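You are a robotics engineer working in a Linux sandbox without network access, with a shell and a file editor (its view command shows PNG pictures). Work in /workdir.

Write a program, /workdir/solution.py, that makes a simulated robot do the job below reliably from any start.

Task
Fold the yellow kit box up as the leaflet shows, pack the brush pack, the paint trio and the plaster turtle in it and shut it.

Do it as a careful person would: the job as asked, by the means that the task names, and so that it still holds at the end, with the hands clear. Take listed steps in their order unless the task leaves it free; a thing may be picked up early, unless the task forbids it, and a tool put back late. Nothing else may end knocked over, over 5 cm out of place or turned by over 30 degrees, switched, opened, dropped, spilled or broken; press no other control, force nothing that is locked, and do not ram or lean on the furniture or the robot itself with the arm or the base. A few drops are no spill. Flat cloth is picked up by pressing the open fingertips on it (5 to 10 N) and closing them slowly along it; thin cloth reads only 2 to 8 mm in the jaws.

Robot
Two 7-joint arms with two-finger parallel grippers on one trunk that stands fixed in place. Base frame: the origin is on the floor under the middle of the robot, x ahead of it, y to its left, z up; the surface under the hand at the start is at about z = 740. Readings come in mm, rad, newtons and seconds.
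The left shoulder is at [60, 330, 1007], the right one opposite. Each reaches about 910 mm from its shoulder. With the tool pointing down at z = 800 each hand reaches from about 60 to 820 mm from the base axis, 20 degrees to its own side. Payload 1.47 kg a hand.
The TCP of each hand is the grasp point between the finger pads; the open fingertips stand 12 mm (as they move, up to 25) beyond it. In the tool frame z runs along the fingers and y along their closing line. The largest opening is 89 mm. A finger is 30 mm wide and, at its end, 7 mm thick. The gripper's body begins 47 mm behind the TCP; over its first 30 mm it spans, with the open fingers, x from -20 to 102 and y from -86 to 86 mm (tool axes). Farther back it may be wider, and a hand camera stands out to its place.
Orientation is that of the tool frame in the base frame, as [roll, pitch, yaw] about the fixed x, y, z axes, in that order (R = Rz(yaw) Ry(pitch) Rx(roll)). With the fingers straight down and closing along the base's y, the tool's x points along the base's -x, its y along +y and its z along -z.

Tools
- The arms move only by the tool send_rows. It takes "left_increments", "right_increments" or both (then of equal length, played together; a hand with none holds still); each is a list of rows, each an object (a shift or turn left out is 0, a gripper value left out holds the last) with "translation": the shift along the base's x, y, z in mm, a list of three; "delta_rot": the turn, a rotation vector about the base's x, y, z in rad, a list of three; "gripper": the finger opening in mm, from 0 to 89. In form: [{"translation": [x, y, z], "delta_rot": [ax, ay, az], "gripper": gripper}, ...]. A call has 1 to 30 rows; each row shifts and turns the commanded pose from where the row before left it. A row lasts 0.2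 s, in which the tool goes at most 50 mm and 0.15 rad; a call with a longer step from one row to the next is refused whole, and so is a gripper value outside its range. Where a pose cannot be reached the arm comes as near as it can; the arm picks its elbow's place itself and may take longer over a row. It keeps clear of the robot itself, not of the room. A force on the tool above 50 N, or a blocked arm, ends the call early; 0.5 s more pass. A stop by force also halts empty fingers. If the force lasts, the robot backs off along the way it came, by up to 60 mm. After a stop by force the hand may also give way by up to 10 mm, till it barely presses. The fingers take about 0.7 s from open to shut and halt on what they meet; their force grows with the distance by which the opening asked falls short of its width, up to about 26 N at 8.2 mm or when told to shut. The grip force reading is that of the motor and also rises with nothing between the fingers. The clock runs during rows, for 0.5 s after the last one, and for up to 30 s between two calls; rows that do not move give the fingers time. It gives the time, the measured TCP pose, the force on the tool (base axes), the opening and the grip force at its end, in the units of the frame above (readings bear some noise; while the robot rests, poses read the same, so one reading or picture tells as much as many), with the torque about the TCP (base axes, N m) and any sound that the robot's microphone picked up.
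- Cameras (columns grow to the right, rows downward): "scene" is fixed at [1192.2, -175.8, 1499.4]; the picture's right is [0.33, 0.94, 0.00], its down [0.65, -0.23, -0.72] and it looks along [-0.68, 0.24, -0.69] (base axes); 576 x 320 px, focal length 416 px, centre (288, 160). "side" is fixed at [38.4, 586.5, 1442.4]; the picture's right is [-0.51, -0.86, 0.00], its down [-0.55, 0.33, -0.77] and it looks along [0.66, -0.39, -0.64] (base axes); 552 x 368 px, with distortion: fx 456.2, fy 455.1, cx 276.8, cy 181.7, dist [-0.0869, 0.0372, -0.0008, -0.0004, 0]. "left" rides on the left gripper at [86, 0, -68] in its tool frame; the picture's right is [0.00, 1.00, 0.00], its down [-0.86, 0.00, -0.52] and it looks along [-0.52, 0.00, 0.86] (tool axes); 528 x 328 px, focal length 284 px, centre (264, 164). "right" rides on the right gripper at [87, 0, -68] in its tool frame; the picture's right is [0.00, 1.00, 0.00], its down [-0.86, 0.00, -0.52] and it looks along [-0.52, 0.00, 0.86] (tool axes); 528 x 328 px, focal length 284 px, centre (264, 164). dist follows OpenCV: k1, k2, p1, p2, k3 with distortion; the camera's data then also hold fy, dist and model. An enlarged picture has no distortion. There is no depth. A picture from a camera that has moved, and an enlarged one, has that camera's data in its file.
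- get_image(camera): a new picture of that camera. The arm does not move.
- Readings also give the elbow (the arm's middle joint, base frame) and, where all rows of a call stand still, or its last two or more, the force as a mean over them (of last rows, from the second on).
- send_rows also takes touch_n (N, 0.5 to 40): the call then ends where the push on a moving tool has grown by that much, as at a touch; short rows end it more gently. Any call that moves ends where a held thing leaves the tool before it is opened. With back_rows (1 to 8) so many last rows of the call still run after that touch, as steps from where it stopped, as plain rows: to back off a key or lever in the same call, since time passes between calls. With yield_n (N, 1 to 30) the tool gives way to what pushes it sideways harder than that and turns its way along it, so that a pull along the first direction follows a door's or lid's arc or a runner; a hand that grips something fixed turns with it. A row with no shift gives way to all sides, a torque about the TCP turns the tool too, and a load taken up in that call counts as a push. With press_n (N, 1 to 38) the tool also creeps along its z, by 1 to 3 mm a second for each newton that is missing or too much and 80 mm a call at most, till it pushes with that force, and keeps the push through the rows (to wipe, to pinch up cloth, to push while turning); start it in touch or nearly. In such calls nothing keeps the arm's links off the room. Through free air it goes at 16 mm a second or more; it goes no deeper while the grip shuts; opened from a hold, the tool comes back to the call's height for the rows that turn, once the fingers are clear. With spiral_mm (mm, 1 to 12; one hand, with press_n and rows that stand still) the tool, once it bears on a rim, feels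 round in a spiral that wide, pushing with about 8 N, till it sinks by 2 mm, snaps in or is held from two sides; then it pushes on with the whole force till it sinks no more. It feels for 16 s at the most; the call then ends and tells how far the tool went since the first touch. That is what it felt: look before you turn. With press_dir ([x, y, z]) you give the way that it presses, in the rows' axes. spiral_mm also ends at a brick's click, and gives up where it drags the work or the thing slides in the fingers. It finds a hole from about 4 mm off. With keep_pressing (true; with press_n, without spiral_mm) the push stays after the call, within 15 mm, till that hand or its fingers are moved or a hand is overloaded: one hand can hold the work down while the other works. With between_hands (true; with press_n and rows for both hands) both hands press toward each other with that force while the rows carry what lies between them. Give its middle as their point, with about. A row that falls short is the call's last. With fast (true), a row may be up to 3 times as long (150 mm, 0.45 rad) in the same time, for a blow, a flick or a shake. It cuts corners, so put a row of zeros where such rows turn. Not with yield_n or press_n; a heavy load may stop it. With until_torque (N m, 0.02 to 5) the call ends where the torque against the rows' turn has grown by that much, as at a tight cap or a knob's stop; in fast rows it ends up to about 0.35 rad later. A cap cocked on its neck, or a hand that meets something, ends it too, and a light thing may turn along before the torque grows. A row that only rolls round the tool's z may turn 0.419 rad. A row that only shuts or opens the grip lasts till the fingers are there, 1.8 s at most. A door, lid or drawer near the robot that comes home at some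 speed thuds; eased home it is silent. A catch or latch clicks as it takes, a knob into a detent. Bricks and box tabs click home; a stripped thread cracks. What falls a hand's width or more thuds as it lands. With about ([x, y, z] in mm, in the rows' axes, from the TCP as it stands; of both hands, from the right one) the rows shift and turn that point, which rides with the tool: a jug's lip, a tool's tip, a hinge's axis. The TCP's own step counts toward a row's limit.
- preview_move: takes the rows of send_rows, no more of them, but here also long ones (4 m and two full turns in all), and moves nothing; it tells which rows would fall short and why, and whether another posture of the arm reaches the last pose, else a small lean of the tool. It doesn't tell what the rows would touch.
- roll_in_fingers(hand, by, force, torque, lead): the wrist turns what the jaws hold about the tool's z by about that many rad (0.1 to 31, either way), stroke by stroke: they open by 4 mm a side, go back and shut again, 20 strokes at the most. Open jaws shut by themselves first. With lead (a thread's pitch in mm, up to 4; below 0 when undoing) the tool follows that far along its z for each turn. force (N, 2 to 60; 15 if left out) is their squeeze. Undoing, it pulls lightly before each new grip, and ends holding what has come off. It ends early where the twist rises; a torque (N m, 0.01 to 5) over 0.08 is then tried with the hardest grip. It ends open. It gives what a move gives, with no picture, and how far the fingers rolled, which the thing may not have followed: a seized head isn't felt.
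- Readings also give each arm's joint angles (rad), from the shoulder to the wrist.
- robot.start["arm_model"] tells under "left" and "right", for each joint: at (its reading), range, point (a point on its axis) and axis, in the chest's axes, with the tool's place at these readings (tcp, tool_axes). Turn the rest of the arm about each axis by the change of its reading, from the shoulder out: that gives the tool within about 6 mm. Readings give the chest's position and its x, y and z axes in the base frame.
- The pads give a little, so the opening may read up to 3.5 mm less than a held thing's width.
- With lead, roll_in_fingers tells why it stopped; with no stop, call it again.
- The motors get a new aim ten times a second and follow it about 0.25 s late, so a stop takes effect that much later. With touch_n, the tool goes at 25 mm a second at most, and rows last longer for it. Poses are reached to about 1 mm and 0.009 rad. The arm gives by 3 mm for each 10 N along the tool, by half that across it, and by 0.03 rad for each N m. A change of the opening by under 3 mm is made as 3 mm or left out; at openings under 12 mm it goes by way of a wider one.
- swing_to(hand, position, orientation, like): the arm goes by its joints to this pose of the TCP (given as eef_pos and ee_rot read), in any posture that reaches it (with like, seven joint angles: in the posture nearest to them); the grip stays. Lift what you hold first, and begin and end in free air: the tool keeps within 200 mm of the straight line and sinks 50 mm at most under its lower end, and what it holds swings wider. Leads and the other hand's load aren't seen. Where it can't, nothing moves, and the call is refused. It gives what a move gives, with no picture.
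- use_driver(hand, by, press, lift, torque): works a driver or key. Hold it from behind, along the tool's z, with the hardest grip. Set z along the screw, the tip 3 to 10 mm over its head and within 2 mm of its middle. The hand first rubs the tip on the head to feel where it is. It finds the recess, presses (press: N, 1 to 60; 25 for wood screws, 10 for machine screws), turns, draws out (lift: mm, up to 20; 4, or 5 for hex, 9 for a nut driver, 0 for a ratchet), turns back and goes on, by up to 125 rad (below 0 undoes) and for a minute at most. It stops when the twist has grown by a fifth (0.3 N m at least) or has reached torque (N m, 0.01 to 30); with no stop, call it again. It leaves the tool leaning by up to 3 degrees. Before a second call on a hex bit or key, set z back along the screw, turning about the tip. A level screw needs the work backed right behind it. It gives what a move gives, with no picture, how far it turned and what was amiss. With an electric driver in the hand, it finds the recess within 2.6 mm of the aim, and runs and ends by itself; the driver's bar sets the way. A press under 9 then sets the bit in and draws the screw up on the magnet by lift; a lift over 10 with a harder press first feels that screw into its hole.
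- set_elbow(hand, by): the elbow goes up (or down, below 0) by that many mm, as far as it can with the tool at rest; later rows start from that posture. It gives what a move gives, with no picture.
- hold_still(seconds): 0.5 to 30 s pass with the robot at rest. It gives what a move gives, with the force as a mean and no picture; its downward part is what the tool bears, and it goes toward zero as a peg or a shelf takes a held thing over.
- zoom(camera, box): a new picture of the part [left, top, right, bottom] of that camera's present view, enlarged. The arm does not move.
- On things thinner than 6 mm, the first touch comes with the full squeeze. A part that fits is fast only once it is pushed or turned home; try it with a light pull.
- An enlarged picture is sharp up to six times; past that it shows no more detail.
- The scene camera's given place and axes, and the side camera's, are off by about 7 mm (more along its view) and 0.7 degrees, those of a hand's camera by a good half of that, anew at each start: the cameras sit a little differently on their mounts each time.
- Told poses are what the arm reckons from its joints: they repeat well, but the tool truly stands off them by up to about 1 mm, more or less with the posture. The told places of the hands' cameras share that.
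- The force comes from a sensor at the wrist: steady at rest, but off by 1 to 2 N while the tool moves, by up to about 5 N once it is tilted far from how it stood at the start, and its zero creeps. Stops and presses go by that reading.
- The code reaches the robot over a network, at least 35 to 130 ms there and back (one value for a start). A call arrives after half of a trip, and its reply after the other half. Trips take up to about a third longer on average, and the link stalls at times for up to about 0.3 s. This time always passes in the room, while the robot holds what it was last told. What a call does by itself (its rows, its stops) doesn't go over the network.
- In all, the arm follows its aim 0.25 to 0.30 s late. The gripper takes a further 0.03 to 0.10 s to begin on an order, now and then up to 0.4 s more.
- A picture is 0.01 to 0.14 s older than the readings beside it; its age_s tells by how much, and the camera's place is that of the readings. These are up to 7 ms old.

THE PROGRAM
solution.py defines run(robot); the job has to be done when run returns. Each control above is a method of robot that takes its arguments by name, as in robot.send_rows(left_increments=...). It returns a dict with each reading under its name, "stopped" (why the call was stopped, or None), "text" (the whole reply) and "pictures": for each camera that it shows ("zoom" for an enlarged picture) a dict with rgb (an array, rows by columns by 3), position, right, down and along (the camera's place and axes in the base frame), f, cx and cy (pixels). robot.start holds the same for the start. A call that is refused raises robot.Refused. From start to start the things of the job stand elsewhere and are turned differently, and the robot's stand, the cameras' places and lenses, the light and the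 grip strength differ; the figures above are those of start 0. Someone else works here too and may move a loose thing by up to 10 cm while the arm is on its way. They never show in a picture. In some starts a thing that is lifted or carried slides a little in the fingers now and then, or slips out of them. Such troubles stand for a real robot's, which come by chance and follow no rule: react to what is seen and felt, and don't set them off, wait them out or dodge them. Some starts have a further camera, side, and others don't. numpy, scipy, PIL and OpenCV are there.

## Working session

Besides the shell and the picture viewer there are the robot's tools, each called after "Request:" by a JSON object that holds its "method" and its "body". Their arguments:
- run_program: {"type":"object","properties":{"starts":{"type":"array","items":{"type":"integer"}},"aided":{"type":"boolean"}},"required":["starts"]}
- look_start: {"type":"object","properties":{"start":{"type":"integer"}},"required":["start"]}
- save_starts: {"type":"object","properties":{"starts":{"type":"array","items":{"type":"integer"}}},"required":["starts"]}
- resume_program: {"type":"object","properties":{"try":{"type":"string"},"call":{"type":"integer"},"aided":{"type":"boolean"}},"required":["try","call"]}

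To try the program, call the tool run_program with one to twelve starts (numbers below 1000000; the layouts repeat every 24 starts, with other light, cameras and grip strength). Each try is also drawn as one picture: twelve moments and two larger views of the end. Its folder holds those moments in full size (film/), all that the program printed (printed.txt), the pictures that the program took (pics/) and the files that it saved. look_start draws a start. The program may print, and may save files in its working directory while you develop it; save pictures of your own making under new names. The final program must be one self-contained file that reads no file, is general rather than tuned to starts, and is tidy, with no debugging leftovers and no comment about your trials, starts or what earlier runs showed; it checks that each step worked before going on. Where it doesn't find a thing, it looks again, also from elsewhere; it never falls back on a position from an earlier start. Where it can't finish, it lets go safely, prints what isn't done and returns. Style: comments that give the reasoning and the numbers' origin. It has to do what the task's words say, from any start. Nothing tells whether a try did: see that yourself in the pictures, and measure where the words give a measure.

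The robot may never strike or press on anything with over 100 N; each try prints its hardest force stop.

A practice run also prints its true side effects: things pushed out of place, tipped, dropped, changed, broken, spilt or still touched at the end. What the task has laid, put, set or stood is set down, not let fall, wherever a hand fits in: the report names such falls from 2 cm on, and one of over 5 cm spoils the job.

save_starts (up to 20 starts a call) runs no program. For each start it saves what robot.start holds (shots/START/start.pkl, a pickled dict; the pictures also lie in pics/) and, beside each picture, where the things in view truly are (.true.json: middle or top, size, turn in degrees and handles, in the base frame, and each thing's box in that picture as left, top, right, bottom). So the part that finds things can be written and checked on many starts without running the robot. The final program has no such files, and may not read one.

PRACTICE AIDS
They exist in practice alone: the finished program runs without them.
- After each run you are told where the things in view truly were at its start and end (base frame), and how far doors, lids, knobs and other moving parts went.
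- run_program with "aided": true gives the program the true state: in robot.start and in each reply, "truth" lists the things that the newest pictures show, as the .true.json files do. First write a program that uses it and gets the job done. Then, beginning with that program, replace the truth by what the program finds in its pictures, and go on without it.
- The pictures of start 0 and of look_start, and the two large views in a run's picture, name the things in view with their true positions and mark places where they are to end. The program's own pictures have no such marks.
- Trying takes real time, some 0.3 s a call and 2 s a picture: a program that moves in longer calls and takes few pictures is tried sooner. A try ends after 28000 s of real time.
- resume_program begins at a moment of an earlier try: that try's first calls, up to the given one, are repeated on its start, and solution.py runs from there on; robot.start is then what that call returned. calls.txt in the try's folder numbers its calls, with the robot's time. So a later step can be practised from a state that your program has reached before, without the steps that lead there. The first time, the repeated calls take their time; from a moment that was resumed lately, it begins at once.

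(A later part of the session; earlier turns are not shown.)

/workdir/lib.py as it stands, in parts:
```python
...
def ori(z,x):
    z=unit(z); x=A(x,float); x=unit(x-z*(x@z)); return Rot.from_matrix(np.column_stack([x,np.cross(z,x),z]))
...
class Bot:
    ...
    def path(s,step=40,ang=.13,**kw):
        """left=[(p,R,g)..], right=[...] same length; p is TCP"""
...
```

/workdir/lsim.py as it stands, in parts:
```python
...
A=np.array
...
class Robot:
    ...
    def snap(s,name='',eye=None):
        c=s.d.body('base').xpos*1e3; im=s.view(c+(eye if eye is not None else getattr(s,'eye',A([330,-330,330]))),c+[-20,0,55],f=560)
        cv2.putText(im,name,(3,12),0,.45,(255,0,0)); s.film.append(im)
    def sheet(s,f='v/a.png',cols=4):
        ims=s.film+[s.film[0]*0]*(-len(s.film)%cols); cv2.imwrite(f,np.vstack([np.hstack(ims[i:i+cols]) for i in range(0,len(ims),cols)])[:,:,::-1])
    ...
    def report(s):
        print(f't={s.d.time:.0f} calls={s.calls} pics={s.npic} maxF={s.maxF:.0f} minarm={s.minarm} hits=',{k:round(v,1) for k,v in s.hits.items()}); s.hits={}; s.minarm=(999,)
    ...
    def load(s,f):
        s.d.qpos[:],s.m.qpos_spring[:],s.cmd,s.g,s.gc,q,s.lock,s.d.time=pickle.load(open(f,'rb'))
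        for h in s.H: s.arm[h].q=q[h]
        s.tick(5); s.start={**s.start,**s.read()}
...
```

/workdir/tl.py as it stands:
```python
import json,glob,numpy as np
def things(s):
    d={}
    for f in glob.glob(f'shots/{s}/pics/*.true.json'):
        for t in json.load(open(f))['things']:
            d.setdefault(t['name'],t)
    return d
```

View /workdir/v/a.png

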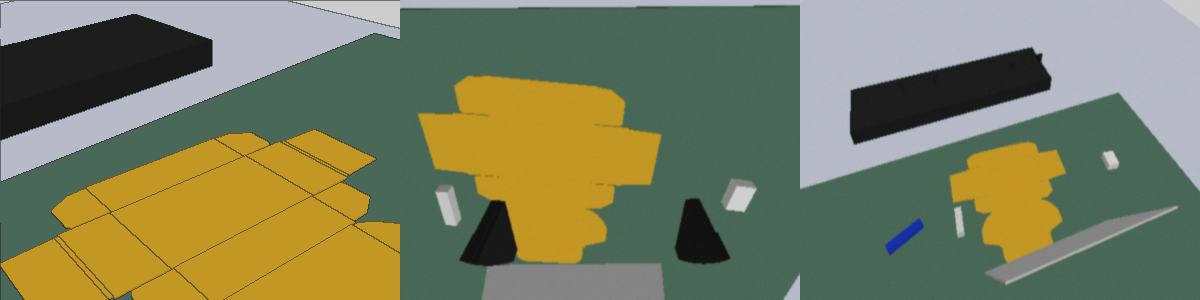

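```bash
cd /workdir && cat lsim.py && cat lib.py
```

```text
"""My own rough model of the job (floating grippers + IK check), same API as the real robot."""
import numpy as np, mujoco, pickle, cv2, os
from scipy.spatial.transform import Rotation as Rot, Slerp
from tl import things
A=np.array
PAR=dict(T=1.6,rho=0.45,My=0.16,dy=23.,mut=0.45,muc=0.4,lo=-100,hi=178,lidlatch=False)
def mir(p,s): return [(x,s*y) for x,y in p]
def rect(x0,x1,y): return [(x0,-y),(x1,-y),(x1,y),(x0,y)]
EAR=[(53.3,88.5),(53.3,131.5),(58,135.3),(90.5,135.3),(105,111),(106.3,88.5)]
WING=[(-109.5,82.5),(-111,91),(-120,105),(-134,118),(-153,129.4),(-188,129.4),(-204.2,82.5)]
TUCK=[(-209.6,-78),(-209.6,78),(-240,78),(-252,73),(-260.4,58),(-260.4,-58),(-252,-73),(-240,-78)]
PAN={'base':(None,None,None,0,rect(-52,52,90.8)),
 'front wall':('base',(52,0),(1,0),177,rect(52,107.7,88.5)),'back wall':('base',(-52,0),(-1,0),177,rect(-108.2,-52,88.5)),
 'lid':('back wall',(-108.2,0),(-1,0),165,rect(-209.6,-108.2,82.5)),'tuck flap':('lid',(-209.6,0),(-1,0),156,TUCK)}
for n,s in(('right',1),('left',-1)):
    PAN[n+' front ear']=('front wall',(80,s*88.5),(0,s),53,mir(EAR,s))
    PAN[n+' back ear']=('back wall',(-80,s*88.5),(0,s),53,[(-x,y) for x,y in mir(EAR,s)])
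    PAN[n+' lid wing']=('lid',(-158,s*82.5),(0,s),95,mir(WING,s))
    PAN[n+' outer wall']=('base',(0,s*90.8),(0,s),104,mir([(-52,90.8),(52,90.8),(52,146.8),(-52,146.8)],s))
    PAN[n+' wall top']=(n+' outer wall',(0,s*146.8),(0,s),99,mir([(-49.5,146.8),(49.5,146.8),(49.5,151.7),(-49.5,151.7)],s))
    PAN[n+' inner wall']=(n+' wall top',(0,s*151.7),(0,s),99,mir([(-49.3,151.7),(49.3,151.7),(46.7,205),(-46.7,205)],s))
ITEMS={'brush pack':((115,22,16),'0.1 0.2 0.7 1',.02),'paint trio':((74,22,18),'0.8 0.8 0.8 1',.025),'plaster turtle':((50,40,19),'0.85 0.85 0.85 1',.03)}
def tipz(g): return 12.2-42.039+np.sqrt(55**2-(g/2-9)**2)
def f3(v,k=1e-3): return ' '.join('%.6f'%(x*k) for x in v)
def xml(P,edge,leaf):
    T=P['T']; meshes=[]
    def body(n,org):
        par,piv,d,L,poly=PAN[n]; piv=piv or (0,0)
        v=[(x-piv[0],y-piv[1],z) for x,y in poly for z in(-T/2,T/2)]
        meshes.append(f'<mesh name="{n}" vertex="{" ".join(f3(p) for p in v)}"/>')
        area=cv2.contourArea(A(poly,'f4'))*1e-6
        s=f'<body name="{n}" pos="{f3((piv[0]-org[0],piv[1]-org[1],0))}">'
        if par:
            k=P['My']*L*1e-3/np.radians(P['dy'])
            hi=P['hi'] if 'top' not in n and 'inner' not in n else P.get('hi2',110)
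            s+=f'<joint name="{n}" axis="{f3(np.cross((*d,0),(0,0,1)),1)}" stiffness="{k}" damping="{k*.03}" armature="1e-5" range="{P["lo"]} {hi}"/>'
        else: s+='<freejoint name="base"/>'
        s+=f'<geom name="{n}" type="mesh" mesh="{n}" mass="{area*P["rho"]}" friction="{P["muc"]}" rgba=".8 .62 .15 1" contype="1" conaffinity="7"/>'
        return s+''.join(body(c,piv) for c in PAN if PAN[c][0]==n)+'</body>'
    def box(n,lo,hi,c='.12 .12 .12 1',fr=.8,extra=''):
        lo=A(lo,float);hi=A(hi,float); return f'<geom name="{n}" type="box" pos="{f3((lo+hi)/2)}" size="{f3(abs(hi-lo)/2)}" rgba="{c}" friction="{fr}" mass="0" {extra}/>'
    def hand(h):
        e='contype="2" conaffinity="5"'; W='.9 .9 .9 1'
        meshes.append(f'<mesh name="{h}b" vertex="'+' '.join(f3((a*x,b*y,z)) for x,y,z in((25,50,-47),(32,52,-90),(37,46,-150)) for a in(1,-1) for b in(1,-1))+'"/>')
        s=f'<body name="{h}" gravcomp="1"><inertial pos="0 0 0" mass="1" diaginertia=".004 .004 .004"/>'
        for a in('1 0 0','0 1 0','0 0 1'): s+=f'<joint name="{h}{a}" type="slide" axis="{a}" stiffness="{3800 if a[-1]=="1" else 5000}" damping="130"/>'
        s+=f'<joint name="{h}ball" type="ball" stiffness="33" damping=".7"/><geom name="{h} body" type="mesh" mesh="{h}b" rgba="{W}" mass="0" {e}/>'
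        s+=box(h+' lump',(-58,-18,-118),(-30,18,-82),extra=e)+f'<geom name="{h} cam" type="box" pos=".093 0 -.082" size=".012 .013 .012" euler="0 -31 0" rgba=".1 .1 .1 1" mass="0" group="1" {e}/>'
        s+=f'<geom name="{h} rod" type="capsule" fromto=".035 0 -.12 .085 0 -.09" size=".005" rgba=".1 .1 .1 1" mass="0" group="1" {e}/><geom name="{h} wrist" type="cylinder" fromto="0 0 -.15 0 0 -.29" size=".042" rgba="{W}" mass="0" {e}/>'
        for q in(1,-1):
            meshes.append(f'<mesh name="{h}k{q}" vertex="'+' '.join(f3((a*7,q*y,z)) for y,z in((4,-38),(15,-38),(36,-72),(28,-66),(4,-50)) for a in(1,-1))+'"/>')
            s+=f'<body name="{h}f{q}" gravcomp="1"><inertial pos="0 0 0" mass=".1" diaginertia="1e-4 1e-4 1e-4"/><joint name="{h}y{q}" type="slide" axis="0 {q} 0" damping="60"/><joint name="{h}z{q}" type="slide" axis="0 0 1" stiffness="40000" damping="130"/>'
            s+=box(f'{h} pad{q}',(-15,0,-38),(15,q*3,0),fr=1,extra=e)+box(f'{h} plate{q}',(-15.5,q*2,-41),(15.5,q*6.5,0),extra=e)+box(f'{h} rib{q}',(-8,q*6,-41),(8,q*12.5,-11),extra=e)
            s+=f'<geom name="{h} knuckle{q}" type="mesh" mesh="{h}k{q}" mass="0" rgba=".12 .12 .12 1" {e}/></body>'
        return s+'</body>'
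    W=body('base',(0,0))+hand('left')+hand('right')
    for n,(sz,c,m) in ITEMS.items(): W+=f'<body name="{n}"><freejoint name="{n}"/><geom name="{n}" type="box" size="{f3(A(sz)/2)}" mass="{m}" rgba="{c}" friction=".5" contype="1" conaffinity="7"/></body>'
    e='contype="4" conaffinity="3"'
    W+=box('table',(edge,-700,710),(edge+750,700,740),'.3 .43 .36 1',P['mut'],e)+box('platform',(-60,-450,690),(170,450,740),extra=e)+box('floor',(-3000,-3000,-10),(3000,3000,0),'.75 .77 .82 1',extra=e)
    W+=f'<geom name="leaflet" type="box" pos="{f3((leaf+80,130,873))}" size=".002 .205 .145" euler="0 33 0" rgba=".7 .7 .7 1" {e}/>'
    act=''.join(f'<position name="{h}y{q}" joint="{h}y{q}" kp="20000" forcerange="-26 26"/>' for h in('left','right') for q in(1,-1))
    eq=''.join(f'<joint joint1="{h}y1" joint2="{h}y-1" solref=".003 1"/>' for h in('left','right'))
    return f'''<mujoco><option timestep="0.001" integrator="implicitfast" cone="elliptic" impratio="10"><flag multiccd="enable"/></option>
<default><geom solref=".003 1" solimp=".98 .999 .0005"/></default><asset>{"".join(meshes)}</asset><worldbody>{W}</worldbody><actuator>{act}</actuator><equality>{eq}</equality></mujoco>'''
class Arm:
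    def __init__(s,m,chest):
        s.q=A(m['at']); s.q0=s.q.copy(); s.rng=A(m['range']); s.P=A(m['point'])+chest; s.W=A(m['axis']); s.W/=np.linalg.norm(s.W,axis=1)[:,None]; s.tcp=A(m['tcp'])+chest; s.R=Rot.from_matrix(A(m['tool_axes']).T).as_matrix()
    def fk(s,q):
        R=np.eye(3); t=np.zeros(3); P=[];W=[]; Rs=Rot.from_rotvec(s.W*(q-s.q0)[:,None]).as_matrix()
        for i in range(7):
            P.append(R@s.P[i]+t); W.append(R@s.W[i]); t=t+R@(s.P[i]-Rs[i]@s.P[i]); R=R@Rs[i]
        return R@s.tcp+t,R@s.R,A(P),A(W)
    def ik(s,p,R,q=None):
        q=(s.q if q is None else q).copy()
        for it in range(25):
            p0,R0,P,W=s.fk(q); e=np.r_[(p-p0)/300,Rot.from_matrix(R@R0.T).as_rotvec()]
            if it>1 and np.abs(e).max()<3e-4: break
            J=np.vstack([np.cross(W,p0-P).T/300,W.T]); Ji=J.T@np.linalg.inv(J@J.T+1e-4*np.eye(6))
            g=np.zeros(7)
            if it==0:
                tgt=unit_(A([0,np.sign(P[0,1])*.35,1.])); g=np.r_[np.cross(W[:3],P[3]-P[:3])@tgt/300,0,0,0,0]*.15
            dq=Ji@e+(np.eye(7)-Ji@J)@g; dq*=min(1,.3/np.abs(dq).max()); q=np.clip(q+dq,s.rng[:,0],s.rng[:,1])
        return q,np.linalg.norm(e[:3])*300,np.linalg.norm(e[3:])
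    def caps(s):
        p,R,P,W=s.fk(s.q); z=R[:,2]
        return [('fore',P[3],P[4],55),('w',P[4],P[6]-z*97,50),('w2',P[6]-z*110,P[6],45),('up',P[1],P[3],60)]+[('body',p-z*140+R[:,1]*k,p-z*75+R[:,1]*k,33) for k in(-20,20)]+[('cam',p-z*120+R[:,0]*35,p-z*82+R[:,0]*92,18),('lump',p-z*100-R[:,0]*38,p-z*100-R[:,0]*39,22),('fing',p-z*50,p+z*10,20)]
def unit_(v): return v/np.linalg.norm(v)
def segd(a,b,c,d):
    t=np.linspace(0,1,12)[:,None]; X=a+(b-a)*t; u=d-c; k=np.clip((X-c)@u/(u@u),0,1); return np.linalg.norm(X-c-k[:,None]*u,axis=1).min()
class Refused(Exception): pass
class Robot:
    Refused=Refused
    def __init__(s,start,box=None,items=None,edge=None,seed=0,camerr=True,**par):
        s.P=P={**PAR,**par}; st=pickle.load(open(f'/workdir/shots/{start}/start.pkl','rb')); th=things(start); s.st=st; s.rs=np.random.RandomState(seed)
        s.edge=edge or [350,450,350,400,300,400,400,350,350,350,400,350,400,350,300,350,250,350,400,350,400,300,450,400][start]
        s.m=m=mujoco.MjModel.from_xml_string(xml(P,s.edge,s.edge+440)); s.d=d=mujoco.MjData(m)
        b=th['yellow kit box']; x,y,yaw=box or (*b['centre'][:2],b['yaw']-90)
        d.joint('base').qpos=[x/1e3,y/1e3,.74+P['T']/2e3,*Rot.from_euler('z',yaw,degrees=True).as_quat(scalar_first=True)]
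        for n in ITEMS:
            x,y,yaw=(items or {}).get(n) or (*th[n]['centre'][:2],th[n]['yaw'])
            d.joint(n).qpos=[x/1e3,y/1e3,.742+ITEMS[n][0][2]/2e3,*Rot.from_euler('z',yaw,degrees=True).as_quat(scalar_first=True)]
        s.H=('left','right'); s.arm={h:Arm(st['arm_model'][h],A(st['chest position'])) for h in s.H}
        s.cmd={h:(A(st[h+'_eef_pos']),Rot.from_euler('xyz',st[h+'_ee_rot'])) for h in s.H}; s.g={h:88.7 for h in s.H}; s.gc=dict(s.g)
        s.ad={h:m.joint(h+'1 0 0').qposadr[0] for h in s.H}; s.bias={h:s.rs.randn(3)*P.get('bias',.3) for h in s.H}
        s.cerr={h:(s.rs.randn(3)*2.5*camerr,Rot.from_rotvec(s.rs.randn(3)*.005*camerr)) for h in('left','right','scene','side')}
        s.hq=A([m.joint(n).qposadr[0] for n in PAN if n!='base']); s.dy=np.radians(P['dy'])
        for h in s.H:
            s.aim(h,*s.cmd[h]); a=s.ad[h]; d.qpos[a:a+7]=m.qpos_spring[a:a+7]
            for q in(1,-1): d.joint(f'{h}y{q}').qpos=.0443; d.joint(f'{h}z{q}').qpos=.0122
        s.lock={}; s.sounds=[]; s.calls=0; s.hits={}; s.film=[]; s.minarm=(999,); s.maxF=0; s.auto=None; s.npic=0
        s.gn=[m.geom(i).name for i in range(m.ngeom)]
        s.tick(10); s.start=s.read(); s.start['arm_model']=st['arm_model']; s.start['pictures']=LazyPics(s)
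    def aim(s,h,p,R):
        a=s.ad[h]; s.m.qpos_spring[a:a+3]=(p+s.bias[h])/1e3; s.m.qpos_spring[a+3:a+7]=R.as_quat(scalar_first=True)
    def tick(s,n=1):
        m,d=s.m,s.d
        for i in range(n):
            for k,h in enumerate(s.H):
                s.g[h]+=np.clip(s.gc[h]-s.g[h],-1.27,1.27); a=s.ad[h]+7; w=(d.qpos[a]+d.qpos[a+2])*1e3
                d.ctrl[2*k:2*k+2]=(s.g[h] if s.g[h]>.5 else -1.)/2e3; m.qpos_spring[[a+1,a+3]]=tipz(np.clip(w,0,89))/1e3
            for j in range(2):
                mujoco.mj_step(m,d,nstep=5); q=d.qpos[s.hq]; m.qpos_spring[s.hq]=np.clip(m.qpos_spring[s.hq],q-s.dy,q+s.dy)
            s.latches()
    def latches(s):
        d=s.d
        for n,sg in(('right',1),('left',-1)):
            a=[d.joint(n+k).qpos[0] for k in(' outer wall',' wall top',' inner wall')]
            if n not in s.lock and a[1]+a[2]>2.5:
                y=90.8+56*np.cos(a[0])+4.9*np.cos(a[0]+a[1])+53.3*np.cos(sum(a))
                if y>83.5 and abs(a[0]-1.57)<.2:
                    s.lock[n]=1; s.sounds.append('click')
            if n in s.lock:
                for k in(' outer wall',' wall top',' inner wall'):
                    j=s.m.joint(n+k); s.m.qpos_spring[j.qposadr[0]]=np.pi/2; s.m.jnt_stiffness[j.id]=.5
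    def pose(s,h):
        a=s.ad[h]; return s.d.qpos[a:a+3]*1e3-s.bias[h],Rot.from_quat(s.d.qpos[a+3:a+7],scalar_first=True)
    def force(s,h):
        mujoco.mj_rnePostConstraint(s.m,s.d); i=s.m.body(h).id; return s.d.cfrc_ext[i:i+3,3:].sum(0)
    def note(s):
        d=s.d; f=np.zeros(6)
        for i in range(d.ncon):
            a,b=(s.gn[g] for g in d.contact.geom[i])
            for a,b in((a,b),(b,a)):
                w=a.split()
                if w[0] in s.H and len(w)==2 and (w[1][:3] not in('pad','pla','rib') or b in('leaflet','platform')):
                    mujoco.mj_contactForce(s.m,d,i,f); s.hits[a,b]=max(s.hits.get((a,b),0),f[0])
    def truth(s):
        d=s.d; o=[]
        for n in list(PAN)+list(ITEMS):
            b=d.body(n); M=b.xmat.reshape(3,3); yaw=np.degrees(np.arctan2(M[1,0],M[0,0]))
            t=dict(name=n if n in ITEMS else 'yellow kit box'+('' if n=='base' else ' '+n),centre=np.round(b.xpos*1e3,1).tolist(),tilt=round(np.degrees(np.arccos(min(1,M[2,2]))),1),yaw=round((yaw+90*(n=='base')+180)%360-180,1))
            if n in PAN and n!='base': t['now']=np.degrees(d.joint(n).qpos[0])
            o.append(t)
        return o
    def read(s,stopped=None):
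        r=dict(stopped=stopped,text='',t=s.d.time,truth=s.truth(),pictures={})
        for h in s.H:
            p,R=s.pose(h); a=s.ad[h]+7
            r.update({h+'_eef_pos':p.tolist(),h+'_ee_rot':R.as_euler('xyz').tolist(),h+'_wrist_force':(s.force(h)+s.rs.randn(3)*.15).tolist(),h+'_wrist_torque':[0,0,0],h+'_grip_width':max(0,(s.d.qpos[a]+s.d.qpos[a+2])*1e3),h+'_grip_force':abs(s.d.actuator_force[2*s.H.index(h)]),h+'_joint angles':s.arm[h].q.tolist(),h+'_elbow':s.arm[h].fk(s.arm[h].q)[2][3].tolist()})
        if s.sounds: r['sound']=', '.join(s.sounds); r['text']='sound: '+r['sound']; s.sounds=[]
        return r
    def send_rows(s,left_increments=None,right_increments=None,touch_n=None,fast=False,**kw):
        assert not kw,kw
        rows={h:r for h,r in zip(s.H,(left_increments,right_increments)) if r}; N=len(next(iter(rows.values()))); s.calls+=1
        assert 1<=N<=30 and all(len(r)==N for r in rows.values())
        F0={h:s.force(h) for h in s.H}; stop=None; extra={}
        for i in range(N):
            st={}; n=20
            for h in rows:
                w=rows[h][i]; t=A(w.get('translation',[0,0,0]),float); rv=A(w.get('delta_rot',[0,0,0]),float); p,R=s.cmd[h]; z=R.apply([0,0,1])
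                lim=.419 if np.linalg.norm(np.cross(rv,z))<1e-3 else .15
                if np.linalg.norm(t)>50 or np.linalg.norm(rv)>lim or not 0<=w.get('gripper',0)<=89: raise Refused(f'row {i} {w}')
                q,ep,er=s.arm[h].ik(p+t,(Rot.from_rotvec(rv)*R).as_matrix())
                if ep>2 or er>.02: extra[h+' hand out of reach']=f'row {i} short {ep:.0f} {er:.2f} q={np.round(q,2)} p={np.round(p+t)}'; t=t*0; rv=rv*0
                else: s.arm[h].q=q
                if 'gripper' in w:
                    s.gc[h]=w['gripper']
                    if not t.any() and not rv.any(): n=max(n,int(abs(s.gc[h]-s.g[h])/1.27)+5)
                if touch_n: n=max(n,int(np.linalg.norm(t)/.25))
                st[h]=(p,R,t,rv)
            for k in range(1,n+1):
                for h,(p,R,t,rv) in st.items(): s.cmd[h]=(p+t*k/n,Rot.from_rotvec(rv*k/n)*R if rv.any() else R); s.aim(h,*s.cmd[h])
                s.tick()
                if k%4==0:
                    s.note()
                    for h in st:
                        F=s.force(h); s.maxF=max(s.maxF,np.linalg.norm(F))
                        if np.linalg.norm(F)>50: stop=f'force above 50 N ({h})'
                        if touch_n and st[h][2].any() and np.linalg.norm(F-F0[h])>touch_n: stop=f'stopped ({h} hand): the force on the tool changed by as much as was asked'
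                    if stop: break
            dd=min((segd(a[1],a[2],b[1],b[2])-a[3]-b[3],a[0],b[0],s.calls) for a in s.arm['left'].caps() for b in s.arm['right'].caps()); s.minarm=min(s.minarm,dd)
            if s.auto and i%s.auto==s.auto-1: s.snap(f'{s.calls}.{i}')
            if stop or extra: break
        if stop:
            for h in rows: s.cmd[h]=(s.pose(h)[0],s.cmd[h][1]); s.aim(h,*s.cmd[h])
        s.tick(50); r=s.read(stop); r.update(extra); return r
    def hold_still(s,seconds): s.calls+=1; s.tick(int(seconds*100)); return s.read()
    def render(s,pos,M,f,cx,cy,W,H,grp=(1,1,0,0,0,0)):
        X,Y=np.meshgrid((np.arange(W)+.5-cx)/f,(np.arange(H)+.5-cy)/f); V=np.dstack([X,Y,X*0+1]).reshape(-1,3)@M.T; V/=np.linalg.norm(V,axis=1)[:,None]
        n=len(V); gid=np.zeros(n,'i4'); dist=np.zeros(n); nrm=np.zeros(n*3); mujoco.mj_kinematics(s.m,s.d)
        mujoco.mj_multiRay(s.m,s.d,pos/1e3,V.ravel(),A(grp,'u1'),1,-1,gid,dist,nrm,n,10.)
        sh=.72+.28*(nrm.reshape(-1,3)@unit_(A([.45,.3,.85]))); c=s.m.geom_rgba[gid,:3]*sh[:,None]; c[gid<0]=.8
        s.gid=gid.reshape(H,W); return (c.reshape(H,W,3)*255).astype('u1')
    def view(s,eye,at,f=700,W=400,H=300):
        z=unit_(A(at,float)-eye); x=unit_(np.cross(z,[0,0,1])); im=s.render(A(eye,float),np.column_stack([x,np.cross(z,x),z]),f,W/2,H/2,W,H)
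        g=s.gid; e=(g!=np.roll(g,1,0))|(g!=np.roll(g,1,1)); im[e]=im[e]*.45+20; return im
    def snap(s,name='',eye=None):
        c=s.d.body('base').xpos*1e3; im=s.view(c+(eye if eye is not None else getattr(s,'eye',A([330,-330,330]))),c+[-20,0,55],f=560)
        cv2.putText(im,name,(3,12),0,.45,(255,0,0)); s.film.append(im)
    def sheet(s,f='v/a.png',cols=4):
        ims=s.film+[s.film[0]*0]*(-len(s.film)%cols); cv2.imwrite(f,np.vstack([np.hstack(ims[i:i+cols]) for i in range(0,len(ims),cols)])[:,:,::-1])
    def cam(s,camera,box=None):
        if camera in s.H:
            p,R=s.pose(camera); R=R.as_matrix(); pos=p+R@[86.5,0,-68]; M=R@A([[0,1,0],[-.8565,0,-.5161],[-.5161,0,.8565]]).T; f,cx,cy,W,H=284.5,264,164,528,328
        else:
            c=s.st['pictures'][camera]; pos=c['position']; M=np.column_stack([c['right'],c['down'],c['along']]); f,cx,cy=c['f'],c['cx'],c['cy']; H,W=c['rgb'].shape[:2]
        if box:
            k=min(W/(box[2]-box[0]),H/(box[3]-box[1])); f*=k; cx=W/2-k*((box[0]+box[2])/2-cx); cy=H/2-k*((box[1]+box[3])/2-cy)
        dp,dR=s.cerr[camera]; im=s.render(pos+M@dp+s.bias.get(camera,0),M@dR.as_matrix(),f,cx,cy,W,H,(1,0,0,0,0,0) if camera in s.H else (1,1,0,0,0,0))
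        im=np.clip(cv2.GaussianBlur(im,(0,0),.8)+s.rs.randn(H,W,3)*2,0,255).astype('u1'); s.npic+=1
        return dict(rgb=im,position=pos,right=M[:,0],down=M[:,1],along=M[:,2],f=f,cx=cx,cy=cy,age_s=0.03)
    def get_image(s,camera): s.calls+=1; return dict(stopped=None,text='',truth=s.truth(),pictures={camera:s.cam(camera)})
    def zoom(s,camera,box): s.calls+=1; return dict(stopped=None,text='',truth=s.truth(),pictures={'zoom':s.cam(camera,box)})
    def report(s):
        print(f't={s.d.time:.0f} calls={s.calls} pics={s.npic} maxF={s.maxF:.0f} minarm={s.minarm} hits=',{k:round(v,1) for k,v in s.hits.items()}); s.hits={}; s.minarm=(999,)
    def save(s,f): pickle.dump((s.d.qpos.copy(),s.m.qpos_spring.copy(),s.cmd,s.g,s.gc,{h:s.arm[h].q for h in s.H},s.lock,s.d.time),open(f,'wb'))
    def load(s,f):
        s.d.qpos[:],s.m.qpos_spring[:],s.cmd,s.g,s.gc,q,s.lock,s.d.time=pickle.load(open(f,'rb'))
        for h in s.H: s.arm[h].q=q[h]
        s.tick(5); s.start={**s.start,**s.read()}
class LazyPics(dict):
    def __init__(s,r): s.r=r
    def __missing__(s,k): s[k]=s.r.cam(k); return s[k]
    def __contains__(s,k): return True
import numpy as np, cv2, json, pickle
from scipy.spatial.transform import Rotation as Rot, Slerp
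np.set_printoptions(precision=1,suppress=True,linewidth=200)
A=np.array; rad=np.radians; deg=np.degrees
def unit(v): v=A(v,float); return v/np.linalg.norm(v)
def ori(z,x):
    z=unit(z); x=A(x,float); x=unit(x-z*(x@z)); return Rot.from_matrix(np.column_stack([x,np.cross(z,x),z]))
def tipz(g):
    return 12-42.039+np.sqrt(55**2-(g/2-9)**2)
SH={'left front ear':'LFe','right front ear':'RFe','left back ear':'LBe','right back ear':'RBe','front wall':'F','back wall':'B','left outer wall':'LO','left wall top':'LT','left inner wall':'LI','right outer wall':'RO','right wall top':'RT','right inner wall':'RI','lid':'Lid','left lid wing':'LW','right lid wing':'RW','tuck flap':'Tk'}
class Bot:
    def __init__(s,robot):
        s.robot=robot; s.r=robot.start; s.cmd={h:s.pose(h) for h in('left','right')}; s.g={h:s.r[h+'_grip_width'] for h in('left','right')}; s.n=0
    def pose(s,h): return A(s.r[h+'_eef_pos'],float),Rot.from_euler('xyz',s.r[h+'_ee_rot'])
    def F(s,h): return A(s.r[h+'_wrist_force'])
    def sync(s):
        for h in s.cmd: s.cmd[h]=s.pose(h)
    def path(s,step=40,ang=.13,**kw):
        """left=[(p,R,g)..], right=[...] same length; p is TCP"""
        W={h:kw.pop(h) for h in('left','right') if h in kw}
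        rows={h:[] for h in W}; cur={h:s.cmd[h] for h in W}
        for i in range(len(next(iter(W.values())))):
            D={}
            for h in W:
                p,R=W[h][i][:2]; D[h]=(A(p)-cur[h][0],(R*cur[h][1].inv()).as_rotvec()); cur[h]=(A(p,float),R)
            n=int(max(max(np.linalg.norm(d)/step,np.linalg.norm(w)/ang) for d,w in D.values()))+1
            for h in W:
                for k in range(n):
                    row=dict(translation=(D[h][0]/n).tolist(),delta_rot=(D[h][1]/n).tolist())
                    if len(W[h][i])>2 and W[h][i][2] is not None: row['gripper']=s.g[h]=float(W[h][i][2])
                    rows[h].append(row)
        N=len(next(iter(rows.values())))
        for i in range(0,N,30):
            s.r=s.robot.send_rows(**{h+'_increments':rows[h][i:i+30] for h in W},**kw); s.n+=1
            bad=[k+': '+str(s.r[k]) for k in s.r if 'reach' in k]
            if s.r['stopped'] or bad:
                if 'touch_n' not in kw or bad: print('STOP',s.r['stopped'],bad)
                for h in W: s.cmd[h]=s.pose(h)
                return False
        for h in W: s.cmd[h]=cur[h]
        return True
    def look(s,cam):
        a=s.robot.get_image(camera=cam); s.n+=1; s.pic=a; return a
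    def zoom(s,cam,box):
        a=s.robot.zoom(camera=cam,box=box); s.n+=1; s.pic=a; return a
    def zat(s,cam,P,w):
        c=s.robot.start['pictures'][cam] if cam in s.robot.start['pictures'] else s.look(cam)['pictures'][cam]
        d=A(P)-c['position']; z=d@c['along']; x=c['cx']+c['f']*(d@c['right'])/z; y=c['cy']+c['f']*(d@c['down'])/z
        a=w/2*c['f']/z; H,Wd=c['rgb'].shape[:2]; b=a*H/Wd
        x=np.clip(x,a,Wd-a); y=np.clip(y,b,H-b)
        return s.zoom(cam,[int(x-a),int(y-b),int(x+a),int(y+b)])
    def truth(s,r=None):
        t=(r or s.r).get('truth') or []
        if isinstance(t,dict): t=t['things']
        return {x['name'].replace('yellow kit box ',''):x for x in t}
    def ang(s,r=None):
        t=s.truth(r); b=t.get('yellow kit box')
        return ' '.join(f"{SH[k]}={t[k]['now']:.0f}" for k in SH if k in t and abs(t[k]['now'])>=1)+(f" box={b['centre']},{b['yaw']},{b['tilt']}" if b else '')
```

View /workdir/start0/pics/000_scene.png

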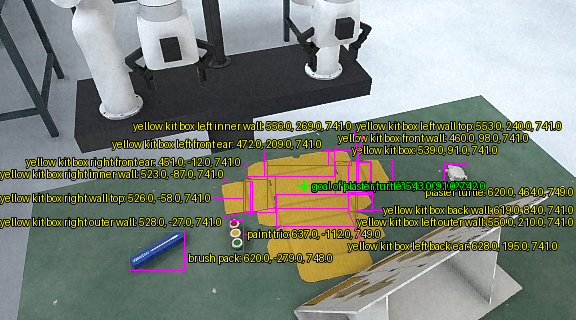

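```bash
cd /workdir && cat > t1.py <<'E'
import lsim,time
from lib import *
r=lsim.Robot(0,box=(550,0,0),items={'brush pack':(600,-400,0),'paint trio':(500,-400,0),'plaster turtle':(600,400,0)})
b=Bot(r)
b.path(left=[([550,120,790],ori([0,-.5,-1],[1,0,0]),0)],right=[([660,0,790],ori([0,0,-1],[0,-1,0]),50)])
r.snap('a'); r.snap('b',eye=A([0,-600,200]));r.snap('c',eye=A([600,0,200]))
r.report(); r.sheet(cols=3)
E
python3 t1.py; python3 -c "
import json
d=json.load(open('shots/0/pics/000_scene.true.json')) if False else None
" ; ls shots/0 shots/0/pics; cat e6.py
```

```text
STOP None ['right hand out of reach: row 5 short 0 0.05 q=[ 1.6  0.1 -1.1  2.   0.1  1.1 -3. ] p=[ 488. -122.  969.]']
t=2 calls=1 pics=0 maxF=0 minarm=(np.float64(186.45055350790585), 'cam', 'body', 1) hits= {}
shots/0:
pics
start.pkl

shots/0/pics:
000_left.json
000_left.png
000_left.true.json
000_right.json
000_right.png
000_right.true.json
000_scene.json
000_scene.png
000_scene.true.json
000_side.json
000_side.png
000_side.true.json
def run(robot):
    b=Bot(robot); Z=A([0,0,-1.])
    a=rad(-5); v=A([np.cos(a),np.sin(a),0]); u=A([v[1],-v[0],0]); c=A([539.4,91,740]); k=A([0,0,1.])
    P=lambda U,V,z: c+U*u+V*v+z*k
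    RL=ori(Z*np.cos(.3)-v*np.sin(.3),-u); zl=RL.apply([0,0,1]); t=24
    b.path(left=[(b.cmd['left'][0]+k*25,b.cmd['left'][1]),(P(20,35,25)-zl*t,RL)])
    b.path(left=[(P(20,35,-3)-zl*t,RL)],step=6); print('left',b.pose('left')[0]+zl*t,b.F('left'))
    g=50
    for name,al,N in (('press',3,6),('pos',3,0),('press',7,6),('press',3,10)):
        al=rad(al)
        R=ori(Z*np.cos(al)+v*np.sin(al),-u)
        zr=R.apply([0,0,1]); yr=R.apply([0,1,0]); s=np.sign(yr@v)
        off=zr*tipz(g)-s*yr*g/2   # pad edge of the near finger from the TCP
        c=A(b.truth()['yellow kit box']['centre'])*[1,1,0]+[0,0,740]
        b.path(right=[(P(30,-112,30)-off,R,g),(P(30,-112,10)-off,R,g)])
        b.path(right=[(P(30,-112,6.5*np.sin(al)-.3)-off,R,g)],step=5); print(name,b.pose('right')[0]+off,b.F('right'))
        b.path(right=[(P(30,-106,6.5*np.sin(al)-.3)-off,R,g)],step=3); print((b.pose('right')[0]+off-c)@v,b.F('right'))
        p0=b.cmd['right'][0]
        if name=='press':
            W=[(p0+v*55.5*(1-np.cos(rad(th)))+k*55.5*np.sin(rad(th)),R) for th in (0,0,1,3,6,9,12,15)]
            b.path(right=W,press_n=N,press_dir=v.tolist()); b.cmd['right']=(b.pose('right')[0],R)
        else:
            W=[(p0+v*55.5*(1-np.cos(rad(th)))+k*55.5*np.sin(rad(th))+v*(1+th*.2),R) for th in (0,1,3,6,9,12,15)]
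            b.path(right=W)
        print((b.pose('right')[0]+off-c)@v,b.F('right'),b.F('left'),b.ang())
        if b.truth()['front wall']['now']>9:
            p0=b.cmd['right'][0]-v*55.5*(1-np.cos(rad(15)))-k*55.5*np.sin(rad(15))
            W=[(p0+v*55.5*(1-np.cos(rad(th)))+k*55.5*np.sin(rad(th))+v*(0 if N else (th-15)*.1),R) for th in (18,22,26,30,35,40,45)]
            b.path(right=W,**(dict(press_n=N,press_dir=v.tolist()) if N else {})); b.cmd['right']=(b.pose('right')[0],R)
            print(b.F('right'),b.F('left'),b.ang())
        b.path(right=[(b.cmd['right'][0]-v*25,R)],step=20); print('rel',b.ang())
        if b.truth()['front wall']['now']>9: break
    else: return
    for th in (45,60,75,90,105,120,135):
        cur=b.truth()['front wall']['now']; c=A(b.truth()['yellow kit box']['centre'])*[1,1,0]+[0,0,740]
        def Q(th,r=45):
            if th<=90: return P(30,-52-55.5*np.cos(rad(th))-1.5,max(55.5*np.sin(rad(th))-10,1.5))-off
            return P(30,-52-r*np.cos(rad(th))-1.5,r*np.sin(rad(th)))-off
        b.path(right=[(Q(max(cur-8,0))-v*6,R)]+[(Q(x),R) for x in np.linspace(cur,th,5)],step=20)
        print(th,b.F('right'),b.ang(),end=' -> ')
        b.path(right=[(Q(x)-v*3,R) for x in np.linspace(th,max(th-70,5),4)],step=20); print(b.ang())
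    b.r=robot.hold_still(seconds=4); print(b.ang())
```

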